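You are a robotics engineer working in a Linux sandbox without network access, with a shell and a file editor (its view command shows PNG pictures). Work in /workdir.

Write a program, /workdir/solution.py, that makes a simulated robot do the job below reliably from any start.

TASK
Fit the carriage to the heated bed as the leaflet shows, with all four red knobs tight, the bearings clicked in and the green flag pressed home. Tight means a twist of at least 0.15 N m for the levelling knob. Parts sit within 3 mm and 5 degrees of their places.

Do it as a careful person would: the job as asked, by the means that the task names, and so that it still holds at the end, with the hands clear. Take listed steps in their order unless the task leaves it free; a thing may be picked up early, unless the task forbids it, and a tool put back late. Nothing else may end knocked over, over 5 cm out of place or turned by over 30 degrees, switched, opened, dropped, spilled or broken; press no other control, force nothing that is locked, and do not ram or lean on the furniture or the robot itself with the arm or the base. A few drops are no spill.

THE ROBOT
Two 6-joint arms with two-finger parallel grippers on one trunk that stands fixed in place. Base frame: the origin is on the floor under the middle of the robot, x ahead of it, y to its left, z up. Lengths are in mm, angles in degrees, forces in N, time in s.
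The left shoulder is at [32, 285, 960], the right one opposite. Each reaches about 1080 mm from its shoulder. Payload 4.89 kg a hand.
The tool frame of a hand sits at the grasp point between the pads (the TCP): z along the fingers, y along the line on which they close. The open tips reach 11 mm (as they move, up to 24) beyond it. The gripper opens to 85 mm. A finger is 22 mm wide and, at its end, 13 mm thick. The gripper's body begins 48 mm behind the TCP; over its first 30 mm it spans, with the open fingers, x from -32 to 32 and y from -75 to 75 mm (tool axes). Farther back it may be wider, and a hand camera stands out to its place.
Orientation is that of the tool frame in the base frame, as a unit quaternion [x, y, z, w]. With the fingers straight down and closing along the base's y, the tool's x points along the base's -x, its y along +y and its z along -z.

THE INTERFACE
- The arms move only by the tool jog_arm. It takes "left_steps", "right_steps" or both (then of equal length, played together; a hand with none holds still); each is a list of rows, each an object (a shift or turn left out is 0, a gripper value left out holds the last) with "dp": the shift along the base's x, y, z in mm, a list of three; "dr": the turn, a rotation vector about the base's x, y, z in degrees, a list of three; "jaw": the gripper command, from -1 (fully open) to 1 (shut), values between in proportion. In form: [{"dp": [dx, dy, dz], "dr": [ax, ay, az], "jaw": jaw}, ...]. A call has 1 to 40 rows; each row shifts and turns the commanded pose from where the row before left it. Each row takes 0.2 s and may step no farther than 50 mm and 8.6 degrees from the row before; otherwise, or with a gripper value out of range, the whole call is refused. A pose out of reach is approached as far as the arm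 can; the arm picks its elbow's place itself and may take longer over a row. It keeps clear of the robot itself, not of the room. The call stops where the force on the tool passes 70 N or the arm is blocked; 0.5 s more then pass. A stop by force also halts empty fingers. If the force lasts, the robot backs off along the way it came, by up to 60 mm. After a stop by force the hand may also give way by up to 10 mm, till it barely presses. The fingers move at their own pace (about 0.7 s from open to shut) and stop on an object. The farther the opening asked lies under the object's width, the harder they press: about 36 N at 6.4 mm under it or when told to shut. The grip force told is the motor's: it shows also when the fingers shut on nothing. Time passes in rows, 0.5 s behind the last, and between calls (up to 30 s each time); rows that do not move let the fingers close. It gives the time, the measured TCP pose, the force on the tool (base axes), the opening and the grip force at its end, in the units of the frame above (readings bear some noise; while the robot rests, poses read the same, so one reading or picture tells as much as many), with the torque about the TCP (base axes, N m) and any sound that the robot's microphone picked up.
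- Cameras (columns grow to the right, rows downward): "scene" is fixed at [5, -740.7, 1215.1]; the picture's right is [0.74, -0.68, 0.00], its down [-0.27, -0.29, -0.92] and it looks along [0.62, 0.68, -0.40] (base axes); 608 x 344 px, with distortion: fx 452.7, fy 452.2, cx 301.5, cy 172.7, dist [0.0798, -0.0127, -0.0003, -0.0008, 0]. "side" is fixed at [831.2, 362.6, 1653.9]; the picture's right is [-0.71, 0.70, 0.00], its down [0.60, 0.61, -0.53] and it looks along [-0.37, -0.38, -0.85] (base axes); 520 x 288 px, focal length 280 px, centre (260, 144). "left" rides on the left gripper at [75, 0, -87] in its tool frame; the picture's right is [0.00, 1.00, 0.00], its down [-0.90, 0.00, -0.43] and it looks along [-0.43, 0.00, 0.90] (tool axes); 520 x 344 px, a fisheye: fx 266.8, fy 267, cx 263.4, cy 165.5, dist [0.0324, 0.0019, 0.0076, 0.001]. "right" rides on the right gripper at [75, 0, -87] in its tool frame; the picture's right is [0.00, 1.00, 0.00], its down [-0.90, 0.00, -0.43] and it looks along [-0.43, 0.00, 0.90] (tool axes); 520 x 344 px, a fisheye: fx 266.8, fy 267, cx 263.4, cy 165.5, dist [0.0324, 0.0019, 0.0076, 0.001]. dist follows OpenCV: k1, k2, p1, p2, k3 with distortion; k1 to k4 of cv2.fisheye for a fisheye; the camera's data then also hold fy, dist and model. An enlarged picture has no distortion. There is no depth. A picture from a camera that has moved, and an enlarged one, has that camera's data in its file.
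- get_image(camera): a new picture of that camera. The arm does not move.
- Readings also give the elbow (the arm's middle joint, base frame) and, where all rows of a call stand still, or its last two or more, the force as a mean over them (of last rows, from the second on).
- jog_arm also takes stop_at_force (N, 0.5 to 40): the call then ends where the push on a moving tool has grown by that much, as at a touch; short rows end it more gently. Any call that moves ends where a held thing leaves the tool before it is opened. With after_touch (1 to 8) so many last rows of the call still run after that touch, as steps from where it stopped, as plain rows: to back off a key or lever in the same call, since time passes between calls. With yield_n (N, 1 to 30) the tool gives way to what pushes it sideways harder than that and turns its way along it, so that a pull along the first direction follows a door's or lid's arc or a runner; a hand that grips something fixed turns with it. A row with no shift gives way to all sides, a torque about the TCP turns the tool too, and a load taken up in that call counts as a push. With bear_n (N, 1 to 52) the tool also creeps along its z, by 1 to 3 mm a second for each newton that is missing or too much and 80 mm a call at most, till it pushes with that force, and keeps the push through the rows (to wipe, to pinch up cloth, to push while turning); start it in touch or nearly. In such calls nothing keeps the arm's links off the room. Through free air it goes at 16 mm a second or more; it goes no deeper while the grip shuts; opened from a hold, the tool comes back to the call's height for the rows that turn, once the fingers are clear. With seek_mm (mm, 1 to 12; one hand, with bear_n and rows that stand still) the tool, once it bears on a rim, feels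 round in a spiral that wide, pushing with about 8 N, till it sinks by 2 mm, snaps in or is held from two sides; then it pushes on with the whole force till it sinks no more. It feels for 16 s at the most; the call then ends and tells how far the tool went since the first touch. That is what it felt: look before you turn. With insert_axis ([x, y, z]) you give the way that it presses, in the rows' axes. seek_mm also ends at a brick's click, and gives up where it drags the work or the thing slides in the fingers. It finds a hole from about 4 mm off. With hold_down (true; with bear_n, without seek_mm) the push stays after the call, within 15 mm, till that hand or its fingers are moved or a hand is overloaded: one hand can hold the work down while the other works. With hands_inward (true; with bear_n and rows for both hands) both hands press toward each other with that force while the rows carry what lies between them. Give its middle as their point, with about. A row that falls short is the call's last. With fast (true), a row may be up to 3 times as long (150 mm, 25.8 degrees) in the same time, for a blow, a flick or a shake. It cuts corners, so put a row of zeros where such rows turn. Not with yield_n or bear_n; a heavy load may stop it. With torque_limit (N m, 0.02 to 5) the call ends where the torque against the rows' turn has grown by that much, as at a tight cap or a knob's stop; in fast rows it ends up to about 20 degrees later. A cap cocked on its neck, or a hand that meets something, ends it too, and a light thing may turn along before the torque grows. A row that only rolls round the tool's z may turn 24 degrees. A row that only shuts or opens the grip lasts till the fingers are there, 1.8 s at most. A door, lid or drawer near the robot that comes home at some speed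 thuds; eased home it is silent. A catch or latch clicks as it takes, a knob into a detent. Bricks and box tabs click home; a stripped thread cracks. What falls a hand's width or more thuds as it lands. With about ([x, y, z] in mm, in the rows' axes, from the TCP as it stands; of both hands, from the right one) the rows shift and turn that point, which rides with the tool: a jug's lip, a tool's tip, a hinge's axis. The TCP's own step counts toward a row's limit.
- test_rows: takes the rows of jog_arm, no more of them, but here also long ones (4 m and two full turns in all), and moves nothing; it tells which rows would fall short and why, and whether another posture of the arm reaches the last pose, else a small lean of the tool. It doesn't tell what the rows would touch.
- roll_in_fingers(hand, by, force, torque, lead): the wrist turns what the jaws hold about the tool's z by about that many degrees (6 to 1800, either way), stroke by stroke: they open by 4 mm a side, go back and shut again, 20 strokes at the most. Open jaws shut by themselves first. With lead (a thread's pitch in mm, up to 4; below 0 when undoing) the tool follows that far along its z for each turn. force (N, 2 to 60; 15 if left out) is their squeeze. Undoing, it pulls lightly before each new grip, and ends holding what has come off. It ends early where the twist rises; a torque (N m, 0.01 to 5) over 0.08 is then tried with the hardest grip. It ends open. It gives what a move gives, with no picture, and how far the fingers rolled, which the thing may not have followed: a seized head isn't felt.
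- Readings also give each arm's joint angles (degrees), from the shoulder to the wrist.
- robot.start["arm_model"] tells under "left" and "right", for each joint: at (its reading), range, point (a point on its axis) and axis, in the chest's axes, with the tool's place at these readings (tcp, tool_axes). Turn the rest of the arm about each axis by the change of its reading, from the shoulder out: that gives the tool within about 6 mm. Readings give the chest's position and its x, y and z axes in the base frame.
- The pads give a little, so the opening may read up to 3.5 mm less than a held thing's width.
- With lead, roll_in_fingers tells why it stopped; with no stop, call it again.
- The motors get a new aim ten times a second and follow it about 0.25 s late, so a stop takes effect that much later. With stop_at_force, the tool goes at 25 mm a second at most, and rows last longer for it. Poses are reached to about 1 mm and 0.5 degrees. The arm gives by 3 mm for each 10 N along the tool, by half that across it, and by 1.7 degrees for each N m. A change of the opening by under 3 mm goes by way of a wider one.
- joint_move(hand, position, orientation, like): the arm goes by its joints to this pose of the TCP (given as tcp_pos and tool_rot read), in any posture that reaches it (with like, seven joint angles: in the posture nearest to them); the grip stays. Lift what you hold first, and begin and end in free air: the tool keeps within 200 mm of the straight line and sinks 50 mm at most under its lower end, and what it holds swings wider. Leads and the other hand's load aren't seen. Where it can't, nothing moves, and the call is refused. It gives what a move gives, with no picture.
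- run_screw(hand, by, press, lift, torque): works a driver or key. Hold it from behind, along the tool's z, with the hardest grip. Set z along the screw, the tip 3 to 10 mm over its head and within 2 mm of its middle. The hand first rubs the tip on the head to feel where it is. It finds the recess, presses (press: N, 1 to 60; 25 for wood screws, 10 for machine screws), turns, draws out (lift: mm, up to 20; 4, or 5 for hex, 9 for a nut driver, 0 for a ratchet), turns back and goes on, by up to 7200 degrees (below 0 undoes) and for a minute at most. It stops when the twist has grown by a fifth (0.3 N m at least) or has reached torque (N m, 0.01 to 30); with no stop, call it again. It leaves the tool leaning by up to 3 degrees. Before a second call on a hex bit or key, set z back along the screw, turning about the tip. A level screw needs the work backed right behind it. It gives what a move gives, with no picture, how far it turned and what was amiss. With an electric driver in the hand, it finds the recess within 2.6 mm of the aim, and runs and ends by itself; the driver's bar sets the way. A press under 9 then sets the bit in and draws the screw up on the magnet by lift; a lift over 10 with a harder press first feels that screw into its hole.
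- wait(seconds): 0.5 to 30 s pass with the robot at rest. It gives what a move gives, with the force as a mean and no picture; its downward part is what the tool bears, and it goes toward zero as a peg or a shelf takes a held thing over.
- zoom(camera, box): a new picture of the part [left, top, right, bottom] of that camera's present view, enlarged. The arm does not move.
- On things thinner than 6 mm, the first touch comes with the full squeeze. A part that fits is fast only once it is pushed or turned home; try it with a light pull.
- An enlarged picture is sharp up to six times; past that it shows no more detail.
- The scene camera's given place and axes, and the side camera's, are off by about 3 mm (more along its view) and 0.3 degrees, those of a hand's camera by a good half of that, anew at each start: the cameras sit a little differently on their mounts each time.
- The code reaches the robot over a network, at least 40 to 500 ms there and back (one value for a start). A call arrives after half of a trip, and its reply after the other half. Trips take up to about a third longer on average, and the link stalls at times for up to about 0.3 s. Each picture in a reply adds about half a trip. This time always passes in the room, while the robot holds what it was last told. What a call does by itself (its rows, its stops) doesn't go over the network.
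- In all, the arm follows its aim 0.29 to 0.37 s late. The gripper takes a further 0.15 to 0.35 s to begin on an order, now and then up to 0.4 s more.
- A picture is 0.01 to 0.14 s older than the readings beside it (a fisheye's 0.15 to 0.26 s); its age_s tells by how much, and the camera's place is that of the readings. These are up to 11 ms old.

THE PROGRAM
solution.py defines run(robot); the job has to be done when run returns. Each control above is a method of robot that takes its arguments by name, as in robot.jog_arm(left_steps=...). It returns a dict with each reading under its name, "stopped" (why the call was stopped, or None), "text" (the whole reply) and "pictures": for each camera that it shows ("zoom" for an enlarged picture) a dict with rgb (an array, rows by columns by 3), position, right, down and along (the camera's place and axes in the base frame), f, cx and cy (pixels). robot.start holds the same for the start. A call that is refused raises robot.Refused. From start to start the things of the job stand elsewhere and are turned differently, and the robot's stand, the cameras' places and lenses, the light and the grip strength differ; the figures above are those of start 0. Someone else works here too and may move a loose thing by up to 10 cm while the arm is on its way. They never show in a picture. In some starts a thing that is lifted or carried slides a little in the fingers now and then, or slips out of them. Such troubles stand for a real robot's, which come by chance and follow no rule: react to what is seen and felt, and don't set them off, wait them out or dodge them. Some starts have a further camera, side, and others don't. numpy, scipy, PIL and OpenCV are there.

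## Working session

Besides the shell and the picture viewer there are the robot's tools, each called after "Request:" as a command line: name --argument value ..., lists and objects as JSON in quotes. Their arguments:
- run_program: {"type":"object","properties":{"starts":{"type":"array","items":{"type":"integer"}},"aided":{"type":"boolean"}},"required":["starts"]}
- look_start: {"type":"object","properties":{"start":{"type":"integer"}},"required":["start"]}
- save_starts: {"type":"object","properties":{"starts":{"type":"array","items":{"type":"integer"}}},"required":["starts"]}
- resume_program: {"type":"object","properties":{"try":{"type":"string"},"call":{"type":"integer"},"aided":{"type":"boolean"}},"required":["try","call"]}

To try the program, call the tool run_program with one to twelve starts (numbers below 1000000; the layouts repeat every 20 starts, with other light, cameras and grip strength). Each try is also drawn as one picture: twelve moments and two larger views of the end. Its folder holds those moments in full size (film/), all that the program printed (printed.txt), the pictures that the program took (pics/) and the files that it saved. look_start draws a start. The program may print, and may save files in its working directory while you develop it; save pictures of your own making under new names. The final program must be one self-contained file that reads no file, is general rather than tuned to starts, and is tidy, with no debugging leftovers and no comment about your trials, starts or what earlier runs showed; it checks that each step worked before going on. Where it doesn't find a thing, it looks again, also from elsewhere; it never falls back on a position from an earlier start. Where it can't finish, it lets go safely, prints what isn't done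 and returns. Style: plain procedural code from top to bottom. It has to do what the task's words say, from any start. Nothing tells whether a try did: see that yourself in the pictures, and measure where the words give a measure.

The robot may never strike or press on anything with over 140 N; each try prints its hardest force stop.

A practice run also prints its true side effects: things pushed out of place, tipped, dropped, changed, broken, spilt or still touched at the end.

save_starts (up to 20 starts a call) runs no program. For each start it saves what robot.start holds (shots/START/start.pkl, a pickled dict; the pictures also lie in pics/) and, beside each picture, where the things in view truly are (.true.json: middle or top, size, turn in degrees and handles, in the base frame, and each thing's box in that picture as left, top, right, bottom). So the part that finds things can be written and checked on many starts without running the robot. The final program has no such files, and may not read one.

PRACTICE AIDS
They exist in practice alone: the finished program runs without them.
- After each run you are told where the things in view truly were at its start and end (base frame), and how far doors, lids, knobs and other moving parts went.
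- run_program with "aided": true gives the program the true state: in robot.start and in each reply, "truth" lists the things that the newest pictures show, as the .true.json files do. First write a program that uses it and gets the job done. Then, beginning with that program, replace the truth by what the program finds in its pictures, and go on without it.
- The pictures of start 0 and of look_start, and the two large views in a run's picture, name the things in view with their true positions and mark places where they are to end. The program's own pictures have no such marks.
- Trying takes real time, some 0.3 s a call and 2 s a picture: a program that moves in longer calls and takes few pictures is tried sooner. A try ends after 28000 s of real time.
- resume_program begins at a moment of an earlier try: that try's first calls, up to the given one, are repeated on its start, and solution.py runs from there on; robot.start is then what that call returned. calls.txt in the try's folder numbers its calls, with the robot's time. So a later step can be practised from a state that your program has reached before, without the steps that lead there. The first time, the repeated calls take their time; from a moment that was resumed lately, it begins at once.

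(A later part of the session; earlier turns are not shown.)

View /tmp/m.png

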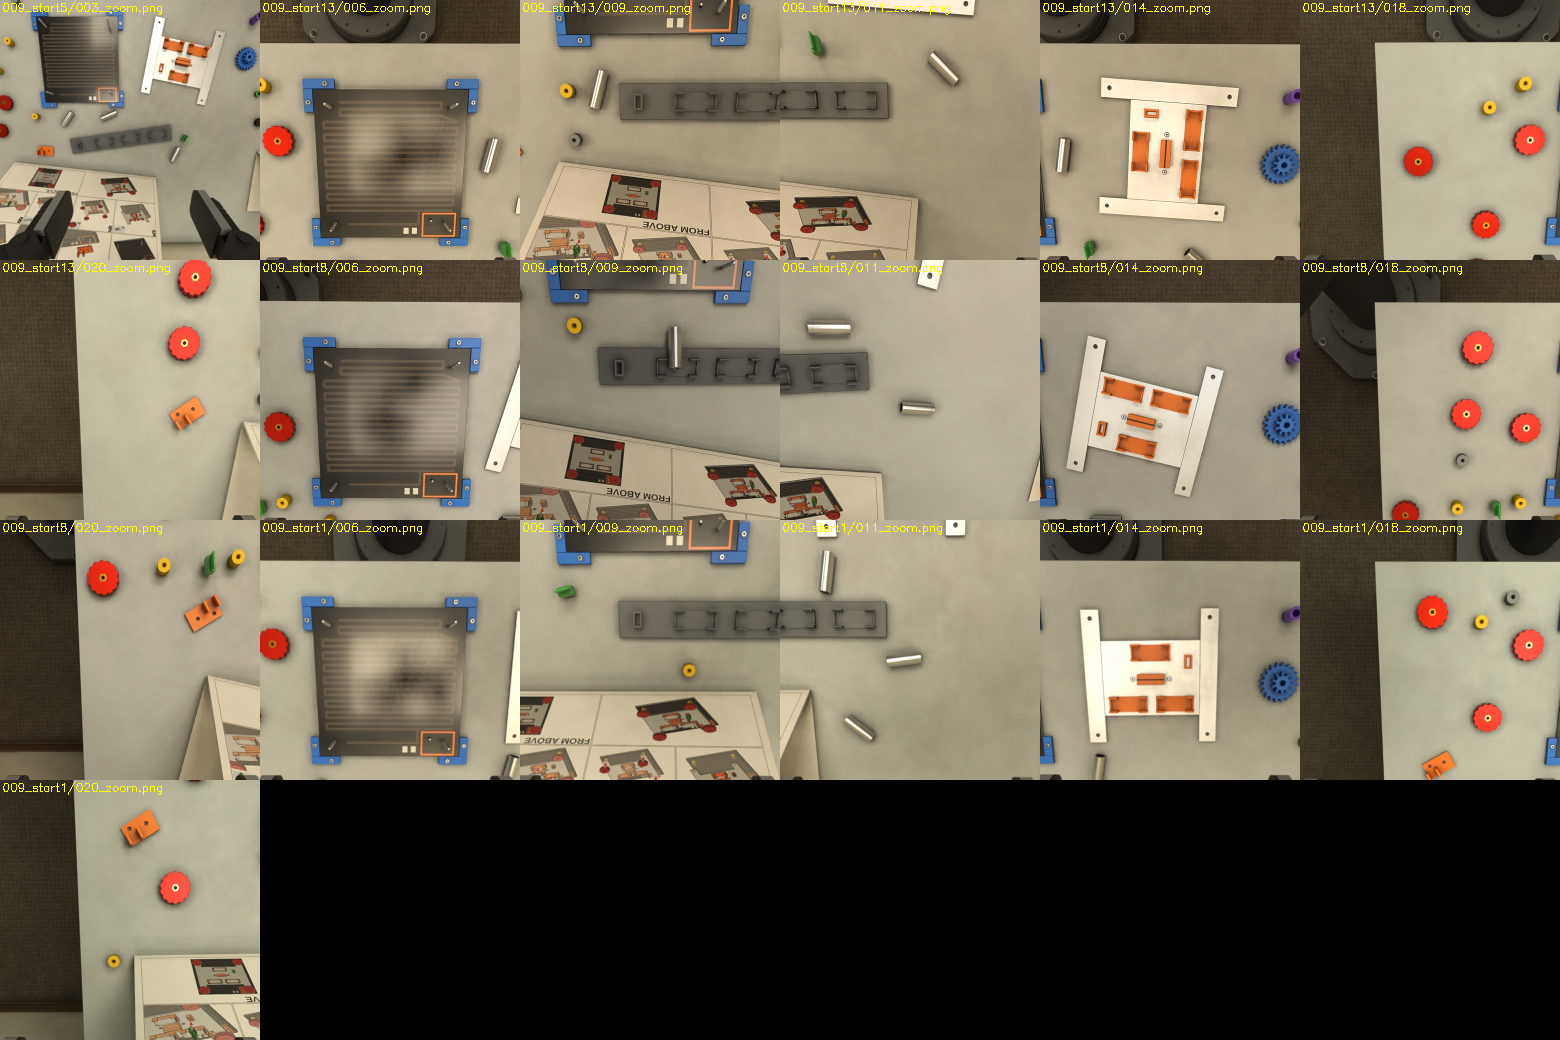

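```bash
cd /workdir && ls -la . dev runs && cat dev/p1_geom.py
```

```text
.:
total 52
drwxr-xr-x  7 agent agent  4096 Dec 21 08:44 .
drwxr-xr-x 22 root  root   4096 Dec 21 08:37 ..
drwxr-xr-x  3 agent agent  4096 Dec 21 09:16 dev
drwxr-xr-x  2 agent agent  4096 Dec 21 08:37 pics
drwxr-xr-x 21 agent agent  4096 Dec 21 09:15 runs
drwxr-xr-x 22 agent agent  4096 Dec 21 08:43 shots
-rw-r--r--  1 agent agent 23751 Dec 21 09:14 solution.py
drwxr-xr-x  3 agent agent  4096 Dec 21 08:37 start0

dev:
total 48536
drwxr-xr-x 3 agent agent     4096 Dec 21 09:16 .
drwxr-xr-x 7 agent agent     4096 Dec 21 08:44 ..
drwxr-xr-x 2 agent agent     4096 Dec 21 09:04 __pycache__
-rw-r--r-- 1 agent agent      176 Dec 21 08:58 c0.npy
-rw-r--r-- 1 agent agent      176 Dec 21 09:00 c1.npy
-rw-r--r-- 1 agent agent     1045 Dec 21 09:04 dbg.py
-rw-r--r-- 1 agent agent     2168 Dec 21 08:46 lib0.py
-rw-r--r-- 1 agent agent     2579 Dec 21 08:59 mdl.py
-rw-r--r-- 1 agent agent     2085 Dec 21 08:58 meas.py
-rw-r--r-- 1 agent agent      584 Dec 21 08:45 mont.py
-rw-r--r-- 1 agent agent     6696 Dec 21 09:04 p1_geom.py
-rw-r--r-- 1 agent agent     7787 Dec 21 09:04 p2_fit.py
-rw-r--r-- 1 agent agent     7537 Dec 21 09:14 p3_robot.py
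-rw-r--r-- 1 agent agent     1276 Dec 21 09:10 st1.pkl
-rw-r--r-- 1 agent agent 20332965 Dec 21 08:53 t1.pkl
-rw-r--r-- 1 agent agent 29275721 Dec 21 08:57 t2.pkl
-rw-r--r-- 1 agent agent     5765 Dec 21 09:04 x1.py
-rw-r--r-- 1 agent agent     1731 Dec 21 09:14 x2.py

runs:
total 84
drwxr-xr-x 21 agent agent 4096 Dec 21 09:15 .
drwxr-xr-x  7 agent agent 4096 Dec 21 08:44 ..
drwxr-xr-x  4 agent agent 4096 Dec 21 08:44 002_start0
drwxr-xr-x  4 agent agent 4096 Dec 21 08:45 003_start0
drwxr-xr-x  4 agent agent 4096 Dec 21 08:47 004_start0
drwxr-xr-x  4 agent agent 4096 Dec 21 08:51 005_start0
drwxr-xr-x  4 agent agent 4096 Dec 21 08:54 006_start0
drwxr-xr-x  4 agent agent 4096 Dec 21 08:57 007_start0
drwxr-xr-x  4 agent agent 4096 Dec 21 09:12 008_start0
drwxr-xr-x  4 agent agent 4096 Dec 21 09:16 009_start1
drwxr-xr-x  4 agent agent 4096 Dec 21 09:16 009_start13
drwxr-xr-x  4 agent agent 4096 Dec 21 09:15 009_start14
drwxr-xr-x  4 agent agent 4096 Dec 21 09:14 009_start15
drwxr-xr-x  4 agent agent 4096 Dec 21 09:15 009_start17
drwxr-xr-x  4 agent agent 4096 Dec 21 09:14 009_start18
drwxr-xr-x  4 agent agent 4096 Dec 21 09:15 009_start19
drwxr-xr-x  4 agent agent 4096 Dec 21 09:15 009_start4
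drwxr-xr-x  4 agent agent 4096 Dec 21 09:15 009_start5
drwxr-xr-x  4 agent agent 4096 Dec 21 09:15 009_start6
drwxr-xr-x  4 agent agent 4096 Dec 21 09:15 009_start7
drwxr-xr-x  4 agent agent 4096 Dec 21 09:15 009_start8
"""Fit the carriage to the heated bed, in the order of the leaflet.

Every part has a small edge model. The models are fitted to enlarged pictures of the hand cameras:
on the bench before a grasp, in the fingers before a fit, and on the bed after it.
Lengths are in mm, angles in degrees, forces in N. Poses are 4 x 4 matrices.
"""
import math

import cv2
import numpy as np
from numpy.linalg import inv, norm
from scipy.spatial.transform import Rotation


# ---------------------------------------------------------------- poses

def frame(at=(0, 0, 0), turn=(0, 0, 0)):
    pose = np.eye(4)
    pose[:3, :3] = Rotation.from_rotvec(np.radians(np.array(turn, float))).as_matrix()
    pose[:3, 3] = at
    return pose


def upright(x, y, z, yaw=0.0):
    return frame((x, y, z), (0, 0, yaw))


def place(pose, points):
    return np.asarray(points, float) @ pose[:3, :3].T + pose[:3, 3]


def shifted(pose, by):
    return frame(by) @ pose


def nudged(pose, step, axes):
    """The pose shifted by step[:3] and turned by step[3:] about its own origin, both along the given axes."""
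    out = frame(turn=axes @ step[3:]) @ pose
    out[:3, 3] = pose[:3, 3] + axes @ step[:3]
    return out


def turn_between(a, b):
    return np.degrees(Rotation.from_matrix(b[:3, :3] @ a[:3, :3].T).as_rotvec())


def wrap(angle):
    return (angle + 180) % 360 - 180


def heading(vector):
    return math.degrees(math.atan2(vector[1], vector[0]))


def angle_between(a, b):
    return math.degrees(math.acos(np.clip(np.dot(a, b), -1, 1)))


# ---------------------------------------------------------------- models of the things
# An edge sample is a point and a direction. A solid is a list of planes that bound it.

def line(a, b, gap):
    a, b = np.array(a, float), np.array(b, float)
    count = max(2, round(norm(b - a) / gap))
    points = a + np.outer((np.arange(count) + 0.5) / count, b - a)
    return np.c_[points, np.tile((b - a) / norm(b - a), (count, 1))]


def outline(xs, ys, z, gap):
    corners = [(xs[0], ys[0], z), (xs[1], ys[0], z), (xs[1], ys[1], z), (xs[0], ys[1], z)]
    return np.vstack([line(corners[i - 1], corners[i], gap) for i in range(4)])


def ring(x, y, z, radius, count=16):
    a = np.arange(count) * 2 * np.pi / count
    return np.c_[x + radius * np.cos(a), y + radius * np.sin(a), z + 0 * a, -np.sin(a), np.cos(a), 0 * a]


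def marks(*edges):
    return {"edges": np.vstack(edges), "solids": [], "drums": []}


def box(xs, ys, zs, gap=None):
    """A box; without a gap between edge samples it only hides and obstructs."""
    xs, ys = sorted(xs), sorted(ys)
    edges = [np.zeros((0, 6))]
    if gap:
        edges += [outline(xs, ys, z, gap) for z in zs]
        edges += [line((x, y, zs[0]), (x, y, zs[1]), gap) for x in xs for y in ys if zs[1] - zs[0] > gap]
    planes = np.c_[np.vstack([np.eye(3), -np.eye(3)]), [xs[1], ys[1], zs[1], -xs[0], -ys[0], -zs[0]]]
    return {"edges": np.vstack(edges), "solids": [planes], "drums": []}


def drum(x, y, zs, radius, count=0):
    """A cylinder along z, with so many edge samples on each rim."""
    a = np.arange(12) * np.pi / 6
    sides = np.c_[np.cos(a), np.sin(a), 0 * a, 0.965 * radius + x * np.cos(a) + y * np.sin(a)]
    planes = np.vstack([sides, (0, 0, 1, zs[1]), (0, 0, -1, -zs[0])])
    edges = np.vstack([ring(x, y, z, radius, count) for z in zs]) if count else np.zeros((0, 6))
    return {"edges": edges, "solids": [planes], "drums": [(x, y, zs, radius)] if count else []}


def joined(*shapes):
    return {"edges": np.vstack([s["edges"] for s in shapes]),
            "solids": [planes for s in shapes for planes in s["solids"]],
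            "drums": [d for s in shapes for d in s["drums"]]}


def cradle(x, y, z, gap):
    """The four claws and two end walls that hold a bearing."""
    claws = [box((x + 14 * a, x + 26 * a), (y + 7.85 * b, y + 10.9 * b), (z, z + 11.6), gap)
             for a in SIGNS for b in SIGNS]
    walls = [box((x + 23 * a, x + 26 * a), (y - 8, y + 8), (z, z + 6)) for a in SIGNS]
    return joined(*claws, *walls)


def spacer(height):
    ends = [ring(0, 0, z, 2.7, 12) for z in (0, height)]
    return joined(drum(0, 0, (-height / 2, height / 2), 8, 32), marks(*[e - (0, 0, height / 2, 0, 0, 0) for e in ends]))


def knob_rim(z):
    """The rim of a knob has 14 lobes."""
    corners = [(r * math.cos(a), r * math.sin(a), z) for k in range(14) for r, share in ((18.2, 0), (20, 0.33), (20, 0.67))
               for a in [2 * math.pi * (k + share) / 14]]
    return np.vstack([line(corners[i - 1], corners[i], 9) for i in range(len(corners))])


SIGNS = (-1, 1)
STUDS = [(-78, 78), (78, 78), (78, -78), (-78, -78)]
CRADLES = [(32, 34), (-32, 34), (0, -34)]
SOCKET = (-50, -22)
STUD_TOP = 42

SHAPES = {
    "bed": joined(
        box((-100, 100), (-100, 100), (0, 6)),
        marks(outline((-99.8, 99.8), (-99.8, 99.8), 6, 8),
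              outline((-93, -44.8), (62.85, 98.5), 6, 2), outline((-90.57, -47.23), (65.28, 96.07), 6, 2)),
        *[drum(x, y, (6, STUD_TOP), 2) for x, y in STUDS], drum(-57, 73, (6, 13.5), 2),
        *[box((72.1 * a, 112.4 * a), (100.8 * b, 112.4 * b), (0, 6)) for a in SIGNS for b in SIGNS],
        *[box((100.8 * a, 112.4 * a), (72.1 * b, 100.8 * b), (0, 6)) for a in SIGNS for b in SIGNS]),
    "strain relief": joined(
        box((-21, 21), (-13, 13), (0, 4), 2), box((3, 6), (-1, 13), (4, 16), 2), box((18, 21), (-1, 13), (4, 16), 2),
        marks(ring(-9, -1, 4, 2.45), ring(12, -6, 4, 2.45))),
    "short spacer": spacer(14),
    "long spacer": spacer(18),
    "carriage": joined(
        box((-65.8, 65.8), (-49.8, 49.8), (0, 4), 8), *[box((65.8 * a, 89.7 * a), (-88.6, 88.6), (0, 4), 8) for a in SIGNS],
        box((-17.9, 17.9), (-6.9, 6.9), (4, 21.8), 4), box((-55.2, -44.8), (-31.2, -12.8), (4, 13), 3),
        *[cradle(x, y, 4, 6) for x, y in CRADLES], *[box((x - 26, x + 26), (y - 10.9, y + 10.9), (4, 4.6)) for x, y in CRADLES],
        *[drum(24 * a, 0, (4, 7), 3.5) for a in SIGNS],
        marks(*[ring(x, y, 4, 2.6, 12) for x, y in STUDS],
              *[line((x - 14, y + 10.9 * b, 4.6), (x + 14, y + 10.9 * b, 4.6), 4) for x, y in CRADLES for b in SIGNS])),
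    "knob": joined(drum(0, 0, (-5.5, 5.5), 18.7), marks(*[e for z in (-5.5, 5.5) for e in (knob_rim(z), ring(0, 0, z, 2.3, 12))])),
    "bearing": joined(drum(0, 0, (-22.5, 22.5), 7.5, 28), marks(*[ring(0, 0, 17.5 * a, 7.5, 28) for a in SIGNS])),
    "flag": joined(box((-2, 2), (-6, 6), (0, 9), 1.5), box((-5, 5), (-9, 9), (9, 22.5), 1.5), box((-1, 1), (-9, 9), (22.5, 36), 1.5)),
    "rest": joined(box((-145, 145), (-22, 22), (0, 6), 6), *[cradle(x, 0, 6, 6) for x in (-104, -28, 48)],
                   box((114.5, 125.5), (-9.5, 9.5), (6, 15), 4)),
}
```

```bash
cd /workdir && cat dev/p2_fit.py dev/p3_robot.py
```

```text
# ---------------------------------------------------------------- fitting models to pictures

def project(picture, points):
    local = (points - picture["pose"][:3, 3]) @ picture["pose"][:3, :3]
    return picture["centre"] + picture["f"] * local[..., :2] / np.maximum(local[..., 2:], 1e-3)


def on_level(picture, pixels, z):
    """Where the rays of these pixels meet the level plane at height z."""
    flat = (np.asarray(pixels, float) - picture["centre"]) / picture["f"]
    rays = np.concatenate([flat, np.ones_like(flat[..., :1])], -1) @ picture["pose"][:3, :3].T
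    eye = picture["pose"][:3, 3]
    return eye + rays * (z - eye[2]) / rays[..., 2:]


def sample(image, pixels):
    pixels = pixels.astype(np.float32)
    return cv2.remap(image, pixels[..., 0], pixels[..., 1], cv2.INTER_LINEAR, borderMode=cv2.BORDER_REPLICATE)


def in_view(picture, pixels, border=4):
    return ((pixels > border) & (pixels < np.array(picture["rgb"].shape[1::-1]) - 1 - border)).all(-1)


def hidden(points, eye, solids):
    """Which of the points the solids hide from the eye."""
    out = np.zeros(len(points), bool)
    for planes in solids:
        rate = (eye - points) @ planes[:, :3].T
        share = (planes[:, 3] - 0.08 - points @ planes[:, :3].T) / np.where(abs(rate) < 1e-9, 1e-9, rate)
        out |= np.where(rate < 0, share, 0).max(1).clip(0) < np.where(rate >= 0, share, 1).min(1).clip(None, 1)
    return out


def seen_edges(shape, pose, picture, others=()):
    """The model's edge samples that the picture can show; others are (shape, pose) pairs that may hide them."""
    eye = place(inv(pose), picture["pose"][:3, 3])
    edges = [shape["edges"]]
    for x, y, zs, radius in shape["drums"]:
        towards = math.atan2(eye[1] - y, eye[0] - x)
        spread = math.acos(min(1, radius / max(1e-6, math.hypot(eye[0] - x, eye[1] - y))))
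        for a in (towards - spread, towards + spread):
            foot = (x + radius * math.cos(a), y + radius * math.sin(a))
            edges.append(line((*foot, zs[0]), (*foot, zs[1]), 1.5))
    edges = np.vstack(edges)
    edges = edges[~hidden(edges[:, :3], eye, shape["solids"])]
    points = place(pose, edges[:, :3])
    keep = in_view(picture, project(picture, points))
    for other, other_pose in [picture["hand"], *others]:
        back = inv(other_pose)
        keep &= ~hidden(place(back, points), place(back, picture["pose"][:3, 3]), other["solids"])
    return edges[keep]


def edge_pixels(picture, pose, edges):
    """Pixel and unit normal of each edge sample."""
    pixels = project(picture, place(pose, edges[:, :3]))
    along = project(picture, place(pose, edges[:, :3] + 0.2 * edges[:, 3:])) - pixels
    along /= norm(along, axis=1, keepdims=True) + 1e-9
    return pixels, along[:, ::-1] * (-1, 1)


def pixels_per_mm(picture, point):
    return picture["f"] / max(20.0, (point - picture["pose"][:3, 3]) @ picture["pose"][:3, 2])


def match_edges(picture, pose, edges, reach):
    """For each sample the picture's best edge within reach (pixels) along its normal, and whether there is one."""
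    pixels, normals = edge_pixels(picture, pose, edges)
    steps = np.arange(-math.ceil(reach) - 1, math.ceil(reach) + 1.01, 0.5)
    across = pixels[:, None] + steps[:, None] * normals[:, None]
    profile = sum(sample(picture["tone"], across + k * normals[:, None, ::-1] * (1, -1)) for k in (-2, 0, 2)) / 3
    slope = norm(profile[:, 2:] - profile[:, :-2], axis=2)
    inner = slope[:, 1:-1]
    peaks = inner * (inner >= slope[:, 2:]) * (inner > slope[:, :-2])
    best = (np.sqrt(peaks) * np.exp(-0.5 * (steps[2:-2] / (0.8 * reach)) ** 2)).argmax(1)
    before, top, after = (slope[np.arange(len(edges)), best + k] for k in range(3))
    offset = steps[best + 2] + 0.25 * (before - after) / np.minimum(before - 2 * top + after, -1e-6)
    return pixels + offset[:, None] * normals, normals, peaks[np.arange(len(edges)), best] > 0.03


def robust_step(misses, give, drawn, width):
    """Solve for the unknowns of misses(unknowns), each held by a prior of spread give that is already drawn by so much."""
    count = len(give)
    start = misses(np.zeros(count))
    slopes = np.stack([(misses(0.01 * unit) - start) / 0.01 for unit in np.eye(count)], 1)
    step = np.zeros(count)
    for _ in range(6):
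        weights = 4 / (1 + ((start + slopes @ step) / width) ** 2) ** 2
        step = np.linalg.solve(slopes.T @ (weights[:, None] * slopes) + np.diag(1 / give ** 2),
                               -slopes.T @ (weights * start) - drawn / give ** 2)
    return step


def fit(shape, pose, pictures, give, axes=np.eye(3), others=(), reaches=(1.5, 0.8, 0.5, 0.4)):
    """Refine a pose; give tells how freely it may shift and turn along the axes. Also returns the share of edges found."""
    give = np.array(give, float)
    drawn = np.zeros(6)
    for reach in reaches:
        found, total = [], 0
        for picture in pictures:
            edges = seen_edges(shape, pose, picture, others)
            total += len(edges)
            if len(edges):
                scale = pixels_per_mm(picture, place(pose, edges[:, :3].mean(0)))
                unit = max(scale, 4.0)
                pixels, normals, good = match_edges(picture, pose, edges, reach * unit)
                found.append((picture, edges[good, :3], pixels[good], normals[good] / unit))
        if sum(len(item[1]) for item in found) < 12:
            return pose, 0.0

        def misses(step):
            moved = nudged(pose, step, axes)
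            return np.concatenate([((project(p, place(moved, points)) - pixels) * normals).sum(1)
                                   for p, points, pixels, normals in found])

        step = robust_step(misses, give, drawn, reach / 2)
        share = (abs(misses(step)) < 0.3).sum() / total
        pose, drawn = nudged(pose, step, axes), drawn + step
    return pose, share


def edge_maps(picture, shrink):
    """How clearly an edge with each of 12 normals passes each pixel of the shrunken picture."""
    tone = cv2.resize(picture["tone"], None, fx=1 / shrink, fy=1 / shrink, interpolation=cv2.INTER_AREA)
    gx, gy = (cv2.Sobel(tone, cv2.CV_32F, *order, scale=0.125) for order in ((1, 0), (0, 1)))
    slopes = [norm(gx * math.cos(a) + gy * math.sin(a), axis=2) for a in np.arange(12) * np.pi / 12]
    clear = [np.maximum(slopes[k] - 1.5 * slopes[k - 6], 0) for k in range(12)]
    return np.stack([c / (c + 0.05) for c in clear])


def search(shape, poses, picture, radius, grain=0.7, others=()):
    """Try the poses, each shifted sideways by up to radius. Returns (score, pose) pairs, the best first."""
    scale = pixels_per_mm(picture, poses[0][:3, 3])
    shrink = max(1, round(scale * grain))
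    if shrink not in picture["maps"]:
        picture["maps"][shrink] = edge_maps(picture, shrink)
    span = math.ceil(radius * scale / shrink)
    maps = np.pad(picture["maps"][shrink], ((0, 0), (span, span), (span, span)))
    windows = np.lib.stride_tricks.sliding_window_view(maps, (2 * span + 1, 2 * span + 1), (1, 2))
    results = []
    for pose in poses:
        edges = seen_edges(shape, pose, picture, others)
        if len(edges) < 12:
            continue
        pixels, normals = edge_pixels(picture, pose, edges)
        column, row = ((pixels + 0.5) // shrink).astype(int).T
        scores = windows[np.rint(np.arctan2(normals[:, 1], normals[:, 0]) * 12 / np.pi).astype(int) % 12, row, column].mean(0)
        best = np.array(np.unravel_index(scores.argmax(), scores.shape))
        middle = place(pose, edges[:, :3].mean(0))
        moved = on_level(picture, project(picture, middle) + (best[::-1] - span) * shrink, middle[2])
        results.append((float(scores.max()), shifted(pose, moved - middle)))
    return sorted(results, key=lambda result: -result[0])


# ---------------------------------------------------------------- the robot

HANDS = ("left", "right")
FINGERS_DOWN = frame(turn=(0, 180, 0))
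CAMERA_AT = np.array([75.0, 0, -87])
CAMERA_TILT = 25.5

now = {}      # the newest readings
aim = {}      # the commanded pose of each hand
mount = {}    # the correction of each hand camera's place
lens = {}     # each hand camera's own data
arm = {}      # each arm's model


def note(reply):
    now.update({key: value for key, value in reply.items() if key != "pictures"})
    return reply


def tool(hand):
    return frame(now[hand + "_tcp_pos"], np.degrees(Rotation.from_quat(now[hand + "_tool_rot"]).as_rotvec()))


def opening(hand):
    return now[hand + "_grip_width"]


def tip_length(width):
    """How far the fingertips reach beyond the TCP at this opening."""
    return float(np.interp(width, (0, 21, 32, 42, 53, 64, 75, 85), (24.2, 24, 23.3, 22.2, 20.3, 17.7, 14.5, 11)))


def fingers(width):
    tip = tip_length(width)
    return joined(*[box((-11, 11), (a * width / 2, a * (width / 2 + 13)), (tip - 60, tip)) for a in SIGNS],
                  box((-32, 32), (-75, 75), (-78, -48)))


def azimuth(hand, point):
    """The heading of the arm's plane when its wrist stands over the point."""
    reach = point[:2] - np.array(arm[hand]["point"][0][:2])
    aside = math.degrees(math.asin(min(1, 134 / norm(reach))))
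    return heading(reach) + (aside if hand == "left" else -aside)


def tool_yaw(pose):
    level = frame(turn=lean_of(pose))[:3, :3].T @ pose[:3, :3]
    return heading(-level[:, 0])


def lean_of(pose):
    """The turn that tips a tool pointing straight down to the direction of this one."""
    axis = np.cross((0, 0, -1), pose[:3, 2])
    return axis / max(norm(axis), 1e-9) * angle_between((0, 0, -1), pose[:3, 2])


def pointing(at, yaw, lean=(0, 0, 0)):
    return frame(at, lean) @ upright(0, 0, 0, yaw) @ FINGERS_DOWN


def wrist_turn(hand, pose):
    return wrap(tool_yaw(pose) - azimuth(hand, place(pose, (0, 0, -242))))


def stretch(hand, pose):
    """How far the elbow has to span, from the shoulder to the wrist, for this tool pose."""
    wrist = place(pose, (0, 0, -242))
    outward, across = upright(0, 0, 0, azimuth(hand, wrist))[:3, :2].T
    link = np.cross(across, pose[:3, 2])
    span = wrist + 100 * link / norm(link) - np.add(now["chest position"], arm[hand]["point"][0])
    return math.hypot(span @ outward, span[2]) * (1 if span @ outward > 0 else -1)


def in_reach(hand, pose):
    return 170 < stretch(hand, pose) < 805 and abs(wrist_turn(hand, pose)) < 160


def rows_between(hand, start, end, pace=45.0):
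    """Rows for a straight move that turns the wrist the way that its range allows."""
    yaw = tool_yaw(start)
    by = wrap(tool_yaw(end) - yaw)
    by += 360 * round((wrist_turn(hand, end) - wrist_turn(hand, start) - by) / 360)
    leans = lean_of(start), lean_of(end)
    count = max(1, math.ceil(norm(end[:3, 3] - start[:3, 3]) / pace), math.ceil(math.hypot(by, norm(leans[1] - leans[0])) / 7.5))
    poses = [pointing(start[:3, 3] + s * (end[:3, 3] - start[:3, 3]), yaw + s * by, leans[0] + s * (leans[1] - leans[0]))
             for s in np.linspace(0, 1, count + 1)]
    return [{"dp": (b[:3, 3] - a[:3, 3]).tolist(), "dr": turn_between(a, b).tolist()} for a, b in zip(poses, poses[1:])]


def jog(robot, hand, rows, **options):
    """Play the rows. Returns why they were stopped, if they were."""
    for first in range(0, len(rows), 40):
        reply = note(robot.jog_arm(**{hand + "_steps": rows[first:first + 40]}, **options))
        if reply["stopped"]:
            aim[hand] = tool(hand)
            return reply["stopped"]
    return None


def move(robot, hand, *poses, pace=45.0, **options):
    """Go straight from pose to pose and come to rest. Returns why the move was stopped, if it was."""
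    rows = []
    for pose in poses:
        rows += rows_between(hand, aim[hand], pose, pace)
        aim[hand] = pose
    return jog(robot, hand, rows + [{}] * 2, **options)


def set_opening(robot, hand, width):
    jog(robot, hand, [{"jaw": float(np.clip(1 - width / 42.5, -1, 1))}, {}, {}])


def settle(robot, hand, goal, within=0.35):
    """The arm lands a little off each time: correct it till it stands at the goal."""
    for _ in range(7):
        off, turned = goal[:3, 3] - tool(hand)[:3, 3], turn_between(tool(hand), goal)
        if norm(off[:2]) < within and abs(off[2]) < 3 * within and norm(turned) < 0.7 * within:
            break
        move(robot, hand, nudged(aim[hand], 0.7 * np.r_[off, turned], np.eye(3)))


def take_picture(robot, hand, point, half):
    """An enlarged picture that shows at least half mm on each side of the point."""
    x, y, z = place(inv(tool(hand) @ frame(CAMERA_AT, (0, -CAMERA_TILT, 0)) @ frame(turn=(0, 0, 90))), point)
    own = lens[hand]
    off_axis = math.atan2(math.hypot(x, y), z)
    size = max(30.0, own["f"] * math.atan2(half, norm((x, y, z))))
    middle = np.array([own["cx"], own["cy"]]) + own["f"] * off_axis * np.array([x, y]) / max(1e-6, math.hypot(x, y))
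    limit = np.array(own["rgb"].shape[1::-1])
    middle = middle.clip(20, limit - 20)
    corners = np.r_[(middle - size).clip(0), np.minimum(middle + size, limit)]
    zoom = note(robot.zoom(camera=hand, box=[int(c) for c in corners]))["pictures"]["zoom"]
    pose = frame(zoom["position"])
    pose[:3, :3] = Rotation.from_matrix(np.c_[zoom["right"], zoom["down"], zoom["along"]]).as_matrix()
    rgb = np.asarray(zoom["rgb"], np.float32)
    return {"rgb": rgb, "tone": np.log(cv2.GaussianBlur(rgb, (0, 0), 1.0) + 25), "maps": {},
            "pose": pose @ mount[hand], "f": zoom["f"], "centre": np.array([zoom["cx"], zoom["cy"]]),
            "hand": (fingers(opening(hand)), tool(hand))}


def viewing(point, distance, yaw, lean=(0, 0, 0), above_axis=10.0):
    """A tool pose from which the hand camera sees the point, so many degrees above its axis."""
    pose = pointing((0, 0, 0), yaw, lean)
    a = math.radians(CAMERA_TILT - above_axis)
    return shifted(pose, point - place(pose, CAMERA_AT + distance * np.array([-math.sin(a), 0, math.cos(a)])))


def fit_camera(hand, bed, pictures):
    """Fit the bed and the hand camera's place on its mount together. Returns the bed and the share of edges found."""
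    give = np.array([3, 3, 3, 0.15, 0.15, 3, 0.5, 0.5, 0.5, 0.05, 0.05, 0.05])
    drawn = np.zeros(12)
    for reach in (2.5, 1.5, 0.8, 0.5, 0.4):
        found, total = [], 0
        for picture in pictures:
            edges = seen_edges(SHAPES["bed"], bed, picture)
            unit = max(4.0, pixels_per_mm(picture, place(bed, edges[:, :3].mean(0))))
            pixels, normals, good = match_edges(picture, bed, edges, reach * unit)
            found.append((picture, edges[good, :3], pixels[good], normals[good] / unit))
            total += len(edges)

        def misses(step):
            moved, tweak = nudged(bed, step[:6], np.eye(3)), frame(step[6:9], step[9:])
            return np.concatenate([((project({**p, "pose": p["pose"] @ tweak}, place(moved, points)) - pixels) * normals).sum(1)
                                   for p, points, pixels, normals in found])

        step = robust_step(misses, give, drawn, reach / 2)
        share = (abs(misses(step)) < 0.3).sum() / total
        bed, drawn, tweak = nudged(bed, step[:6], np.eye(3)), drawn + step, frame(step[6:9], step[9:])
        mount[hand] = mount[hand] @ tweak
        for picture in pictures:
            picture["pose"] = picture["pose"] @ tweak
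    return bed, share
```

```bash
cd /workdir && cat dev/x1.py dev/x2.py dev/dbg.py
```

```text
import sys; sys.path.insert(0,'/workdir/dev')
from dbg import *
import types
M=types.SimpleNamespace(**globals())
def brief(r,h): 
    extra=[l for l in r['text'].split('\n') if not l.startswith(('left_','right_','chest','t:','left joints','right joints'))]
    print('   ',now['t'],now[h+'_tcp_pos'],now[h+'_contact_force'],now.get(h+'_mean force'),now[h+'_moment'],opening(h),now[h+'_finger_force'],extra)
K=[0]
def ov(pic,kind,T):
    K[0]+=1; overlay(M,pic,[(kind,T)],f'ov{K[0]:02d}.png')
beds={}
def travel(robot,h,T,z=860):
    a=aim[h].copy(); b=T.copy(); z=max(z,a[2,3],b[2,3]); a[2,3]=z; b[2,3]=z
    s=move(robot,h,a,b,T)
    if s: print('STOP',s)
def park(robot,h): travel(robot,h,pointing((380,640*(1 if h=='left' else -1),1060),0))
def calib(robot,h,bed):
    pics=[]; corner=place(bed,(-69,80,6)); mid=place(bed,(0,0,6))
    az=azimuth(h,mid); out=upright(0,0,0,az)[:3,1]
    for P,d,yaw,pitch,up,half in ((mid,300,0,-10,15,125),(mid,300,80,0,15,125),(corner,180,80,0,0,42),(corner,180,-80,0,0,42),(corner,180,0,0,0,42),(corner,200,0,30,5,42)):
        travel(robot,h,viewing(P,d,az+yaw,-pitch*out,up),830)
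        pics.append(take_picture(robot,h,P,half))
    bed,sh=fit_camera(h,bed,pics); print('calib',h,ps(bed),ps(mount[h]),sh); beds[h]=bed
    ov(pics[0],'bed',bed); ov(pics[-1],'bed',bed)
LY=frame(turn=(0,90,0))
MID={'strain relief':0,'short spacer':7,'long spacer':9,'carriage':0,'knob':5.5,'bearing':7.5,'flag':0}
# grasp: point, yaw of tool in part, width, tip height above foot
GR={'strain relief':((12,6),0,14,8.5),'short spacer':((0,0),None,16,3),'long spacer':((0,0),None,16,3),'carriage':((0,0),90,36,8.5),'knob':((0,0),None,40,1.5),'bearing':((0,0),0,15,2.5),'flag':((0,0),90,10,11)}
HALF={'strain relief':32,'short spacer':20,'long spacer':22,'carriage':125,'knob':32,'bearing':34,'flag':28}
def pick(robot,h,kind,t,pyaw=0):
    z0=beds[h][2,3]+t['foot_top_z'][0]-740
    T=upright(t['centre'][0]+1,t['centre'][1]-1,z0+MID[kind],t['yaw'])
    if kind=='bearing': T=T@LY
    (gx,gy),gyaw,w,tz=GR[kind]
    yaw=pyaw if gyaw is None else pyaw+wrap(2*(t['yaw']+gyaw-pyaw))/2
    set_opening(robot,h,w+12)
    travel(robot,h,pointing((*T[:2,3],z0+(200 if kind=='carriage' else 110)),yaw))
    pic=take_picture(robot,h,T[:3,3],HALF[kind])
    cands=[T@upright(0,0,0,a) for a in range(0,26,3)] if kind=='knob' else [T]
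    sc,T=search(SHAPES[kind],cands,pic,4)[0]
    T,sh=fit(SHAPES[kind],T,[pic],(3,3,.01,.01,.01,5)); print(kind,ps(T),sc,sh); ov(pic,kind,T)
    pyw=heading(T[:3,2]) if kind=='bearing' else heading(T[:3,0])
    yaw=pyaw if gyaw is None else yaw+wrap(2*(pyw+gyaw-yaw))/2
    p=place(T,(gx,gy,0)); G=pointing((p[0],p[1],z0+tz+tip_length(w)),yaw)
    move(robot,h,shifted(G,(0,0,30))); s=move(robot,h,G,pace=4,stop_at_force=5); print(s); settle(robot,h,G,.5)
    set_opening(robot,h,0); brief(now,h)
    held=inv(tool(h))@T
    move(robot,h,shifted(aim[h],(0,0,70)),pace=15); brief(now,h)
    return inhand(robot,h,kind,held)
def inhand(robot,h,kind,held):
    T=tool(h)@held
    pic=take_picture(robot,h,T[:3,3],HALF[kind])
    T,sh=fit(SHAPES[kind],T,[pic],(3,2,1,1,3,2),pic['hand'][1][:3,:3]); ov(pic,kind,T)
    h2=inv(tool(h))@T; print('inhand',ps(held),'->',ps(h2),sh); return h2
def put(robot,h,kind,held,target,rise,yaw=None,force=5):
    if yaw is not None:
        G=pointing((0,0,0),yaw); G=shifted(G,target[:3,3]-(G@held)[:3,3])
    else: G=target@inv(held)
    travel(robot,h,shifted(G,(0,0,rise+3)),850)
    held=inhand(robot,h,kind,held)
    if yaw is not None: G=shifted(G,target[:3,3]-(G@held)[:3,3])
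    else: G=target@inv(held)
    settle(robot,h,shifted(G,(0,0,rise+3))); print('goal',ps(G),'at',ps(tool(h)))
    s=move(robot,h,shifted(aim[h],(0,0,-rise-6)),pace=1.5,stop_at_force=force); brief(now,h)
    print('short by',np.round(tool(h)[:3,3]-G[:3,3],2))
    return G
def leave(robot,h,kind,target,w):
    set_opening(robot,h,w+6); brief(now,h)
    move(robot,h,shifted(aim[h],(0,0,70)),pace=10); brief(now,h)
    pic=take_picture(robot,h,target[:3,3],HALF[kind]); ov(pic,kind,target)
def run(robot):
    note(robot.start)
    for h in HANDS:
        aim[h]=tool(h); mount[h]=np.eye(4); lens[h]=robot.start['pictures'][h]; arm[h]=robot.start['arm_model'][h]
    tr=robot.start['truth']; tr=tr['things'] if isinstance(tr,dict) else tr
    get=lambda n:[t for t in tr if t['name']==n]
    b=get('heated bed')[0]; bed=upright(b['centre'][0],b['centre'][1],740,b['yaw'])
    park(robot,'left'); calib(robot,'right',bed); park(robot,'right'); calib(robot,'left',bed)
    h='left'; B=beds[h]
    held=pick(robot,h,'strain relief',get('strain relief')[0],-80)
    t=B@upright(-69,79,6); put(robot,h,'strain relief',held,t,36); leave(robot,h,'strain relief',t,14)
    park(robot,h); h='right'; B=beds[h]
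    held=pick(robot,h,'short spacer',get('short spacer')[0])
    t=B@upright(-78,78,17); put(robot,h,'short spacer',held,t,32,-65); leave(robot,h,'short spacer',t,16)
    for s,th in zip(STUDS[1:],get('long spacer')):
        held=pick(robot,h,'long spacer',th)
        t=B@upright(*s,15); put(robot,h,'long spacer',held,t,36,0); leave(robot,h,'long spacer',t,16)
    park(robot,h); h='left'; B=beds[h]
    held=pick(robot,h,'carriage',get('bed carriage')[0],-80)
    t=B@upright(0,0,24); put(robot,h,'carriage',held,t,18); leave(robot,h,'carriage',t,36)
    park(robot,h); h='right'; B=beds[h]
    held=pick(robot,h,'knob',get('levelling knob')[0])
    t=B@upright(*STUDS[3],33.5); put(robot,h,'knob',held,t,14,0)
    pickle.dump((beds,mount,aim,held),open('/workdir/dev/st1.pkl','wb'))
    r=note(robot.roll_in_fingers(hand=h,by=1800,lead=0.7,torque=0.25)); brief(r,h)
    r=note(robot.roll_in_fingers(hand=h,by=1800,lead=0.7,torque=0.25)); brief(r,h)
    aim[h]=tool(h)
    leave(robot,h,'knob',t,42)

import sys; sys.path.insert(0,'/workdir/dev')
from dbg import *
def travel(robot,h,T,z=860):
    a=aim[h].copy(); b=T.copy(); z=max(z,a[2,3],b[2,3]); a[2,3]=z; b[2,3]=z
    s=move(robot,h,a,b,T)
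    if s or norm(tool(h)[:3,3]-T[:3,3])>4: print('STOP',s,ps(T),ps(tool(h)))
def park(robot,h): travel(robot,h,pointing((380,640*(1 if h=='left' else -1),1080),0))
def high_view(h,P,yaw,d=400):
    across=upright(0,0,0,azimuth(h,P))[:3,1]; own=upright(0,0,0,yaw)[:3,1]
    for tip in (0,8,-8,16,-16,24,32,40):
        T=viewing(P,d/math.cos(math.radians(tip)),yaw,12*own-tip*across,13.5)
        if in_reach(h,T): return T
def run(robot):
    note(robot.start)
    for h in HANDS:
        aim[h]=tool(h); mount[h]=np.eye(4); lens[h]=robot.start['pictures'][h]; arm[h]=robot.start['arm_model'][h]
    out={'over':[],'tiles':[],'close':[]}
    park(robot,'right')
    P=np.array([500,50,740.]); travel(robot,'left',high_view('left',P,0,500),1080)
    pic=take_picture(robot,'left',P,330); out['over'].append(slim(pic))
    tr=now['truth']; tr=tr['things'] if isinstance(tr,dict) else tr
    b=[t for t in tr if t['name']=='heated bed'][0]; bed=upright(b['centre'][0],b['centre'][1],740,b['yaw']); out['bed']=bed
    things={}
    for h,xy in (('left',((0,-30),(0,230),(-280,230),(-280,-30))),('right',((280,-30),(280,230)))):
        for x,y in xy:
            P=place(bed,(x,y,0)); T=high_view(h,P,b['yaw']+90)
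            if T is None: print('no view',x,y); continue
            travel(robot,h,T,1060); out['tiles'].append(slim(take_picture(robot,h,P,160)))
            tr=now['truth']=robot.wait(seconds=0.5).get('truth') if 0 else now['truth']
        park(robot,h)
    out['t']=now['t']
    pickle.dump(out,open('survey.pkl','wb'))
import cv2, numpy as np, pickle
def overlay(M,pic,items,name=None,size=None):
    im=np.ascontiguousarray(pic['rgb'][...,::-1]).astype(np.uint8)
    for it in items:
        shape,pose=it[:2]; col=it[2] if len(it)>2 else (255,255,0)
        if isinstance(shape,str): shape=M.SHAPES[shape]
        e=M.seen_edges(shape,pose,pic)
        if len(e):
            for u in M.project(pic,M.place(pose,e[:,:3])): cv2.circle(im,(int(round(u[0])),int(round(u[1]))),1,col,-1)
    if size: im=cv2.resize(im,(size,size),interpolation=cv2.INTER_AREA)
    if name: cv2.imwrite(name,im)
    return im
def ps(T):
    from scipy.spatial.transform import Rotation
    return str(np.round(T[:3,3],2).tolist())+' '+str(np.round(Rotation.from_matrix(T[:3,:3]).as_euler('xyz',degrees=True),2).tolist())
def slim(pic): return {**{k:v for k,v in pic.items() if k not in('tone','maps','rgb')},'rgb':pic['rgb'].astype(np.uint8)}
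def full(pic):
    rgb=pic['rgb'].astype(np.float32)
    return {**pic,'rgb':rgb,'tone':np.log(cv2.GaussianBlur(rgb,(0,0),1.0)+25),'maps':{}}
```

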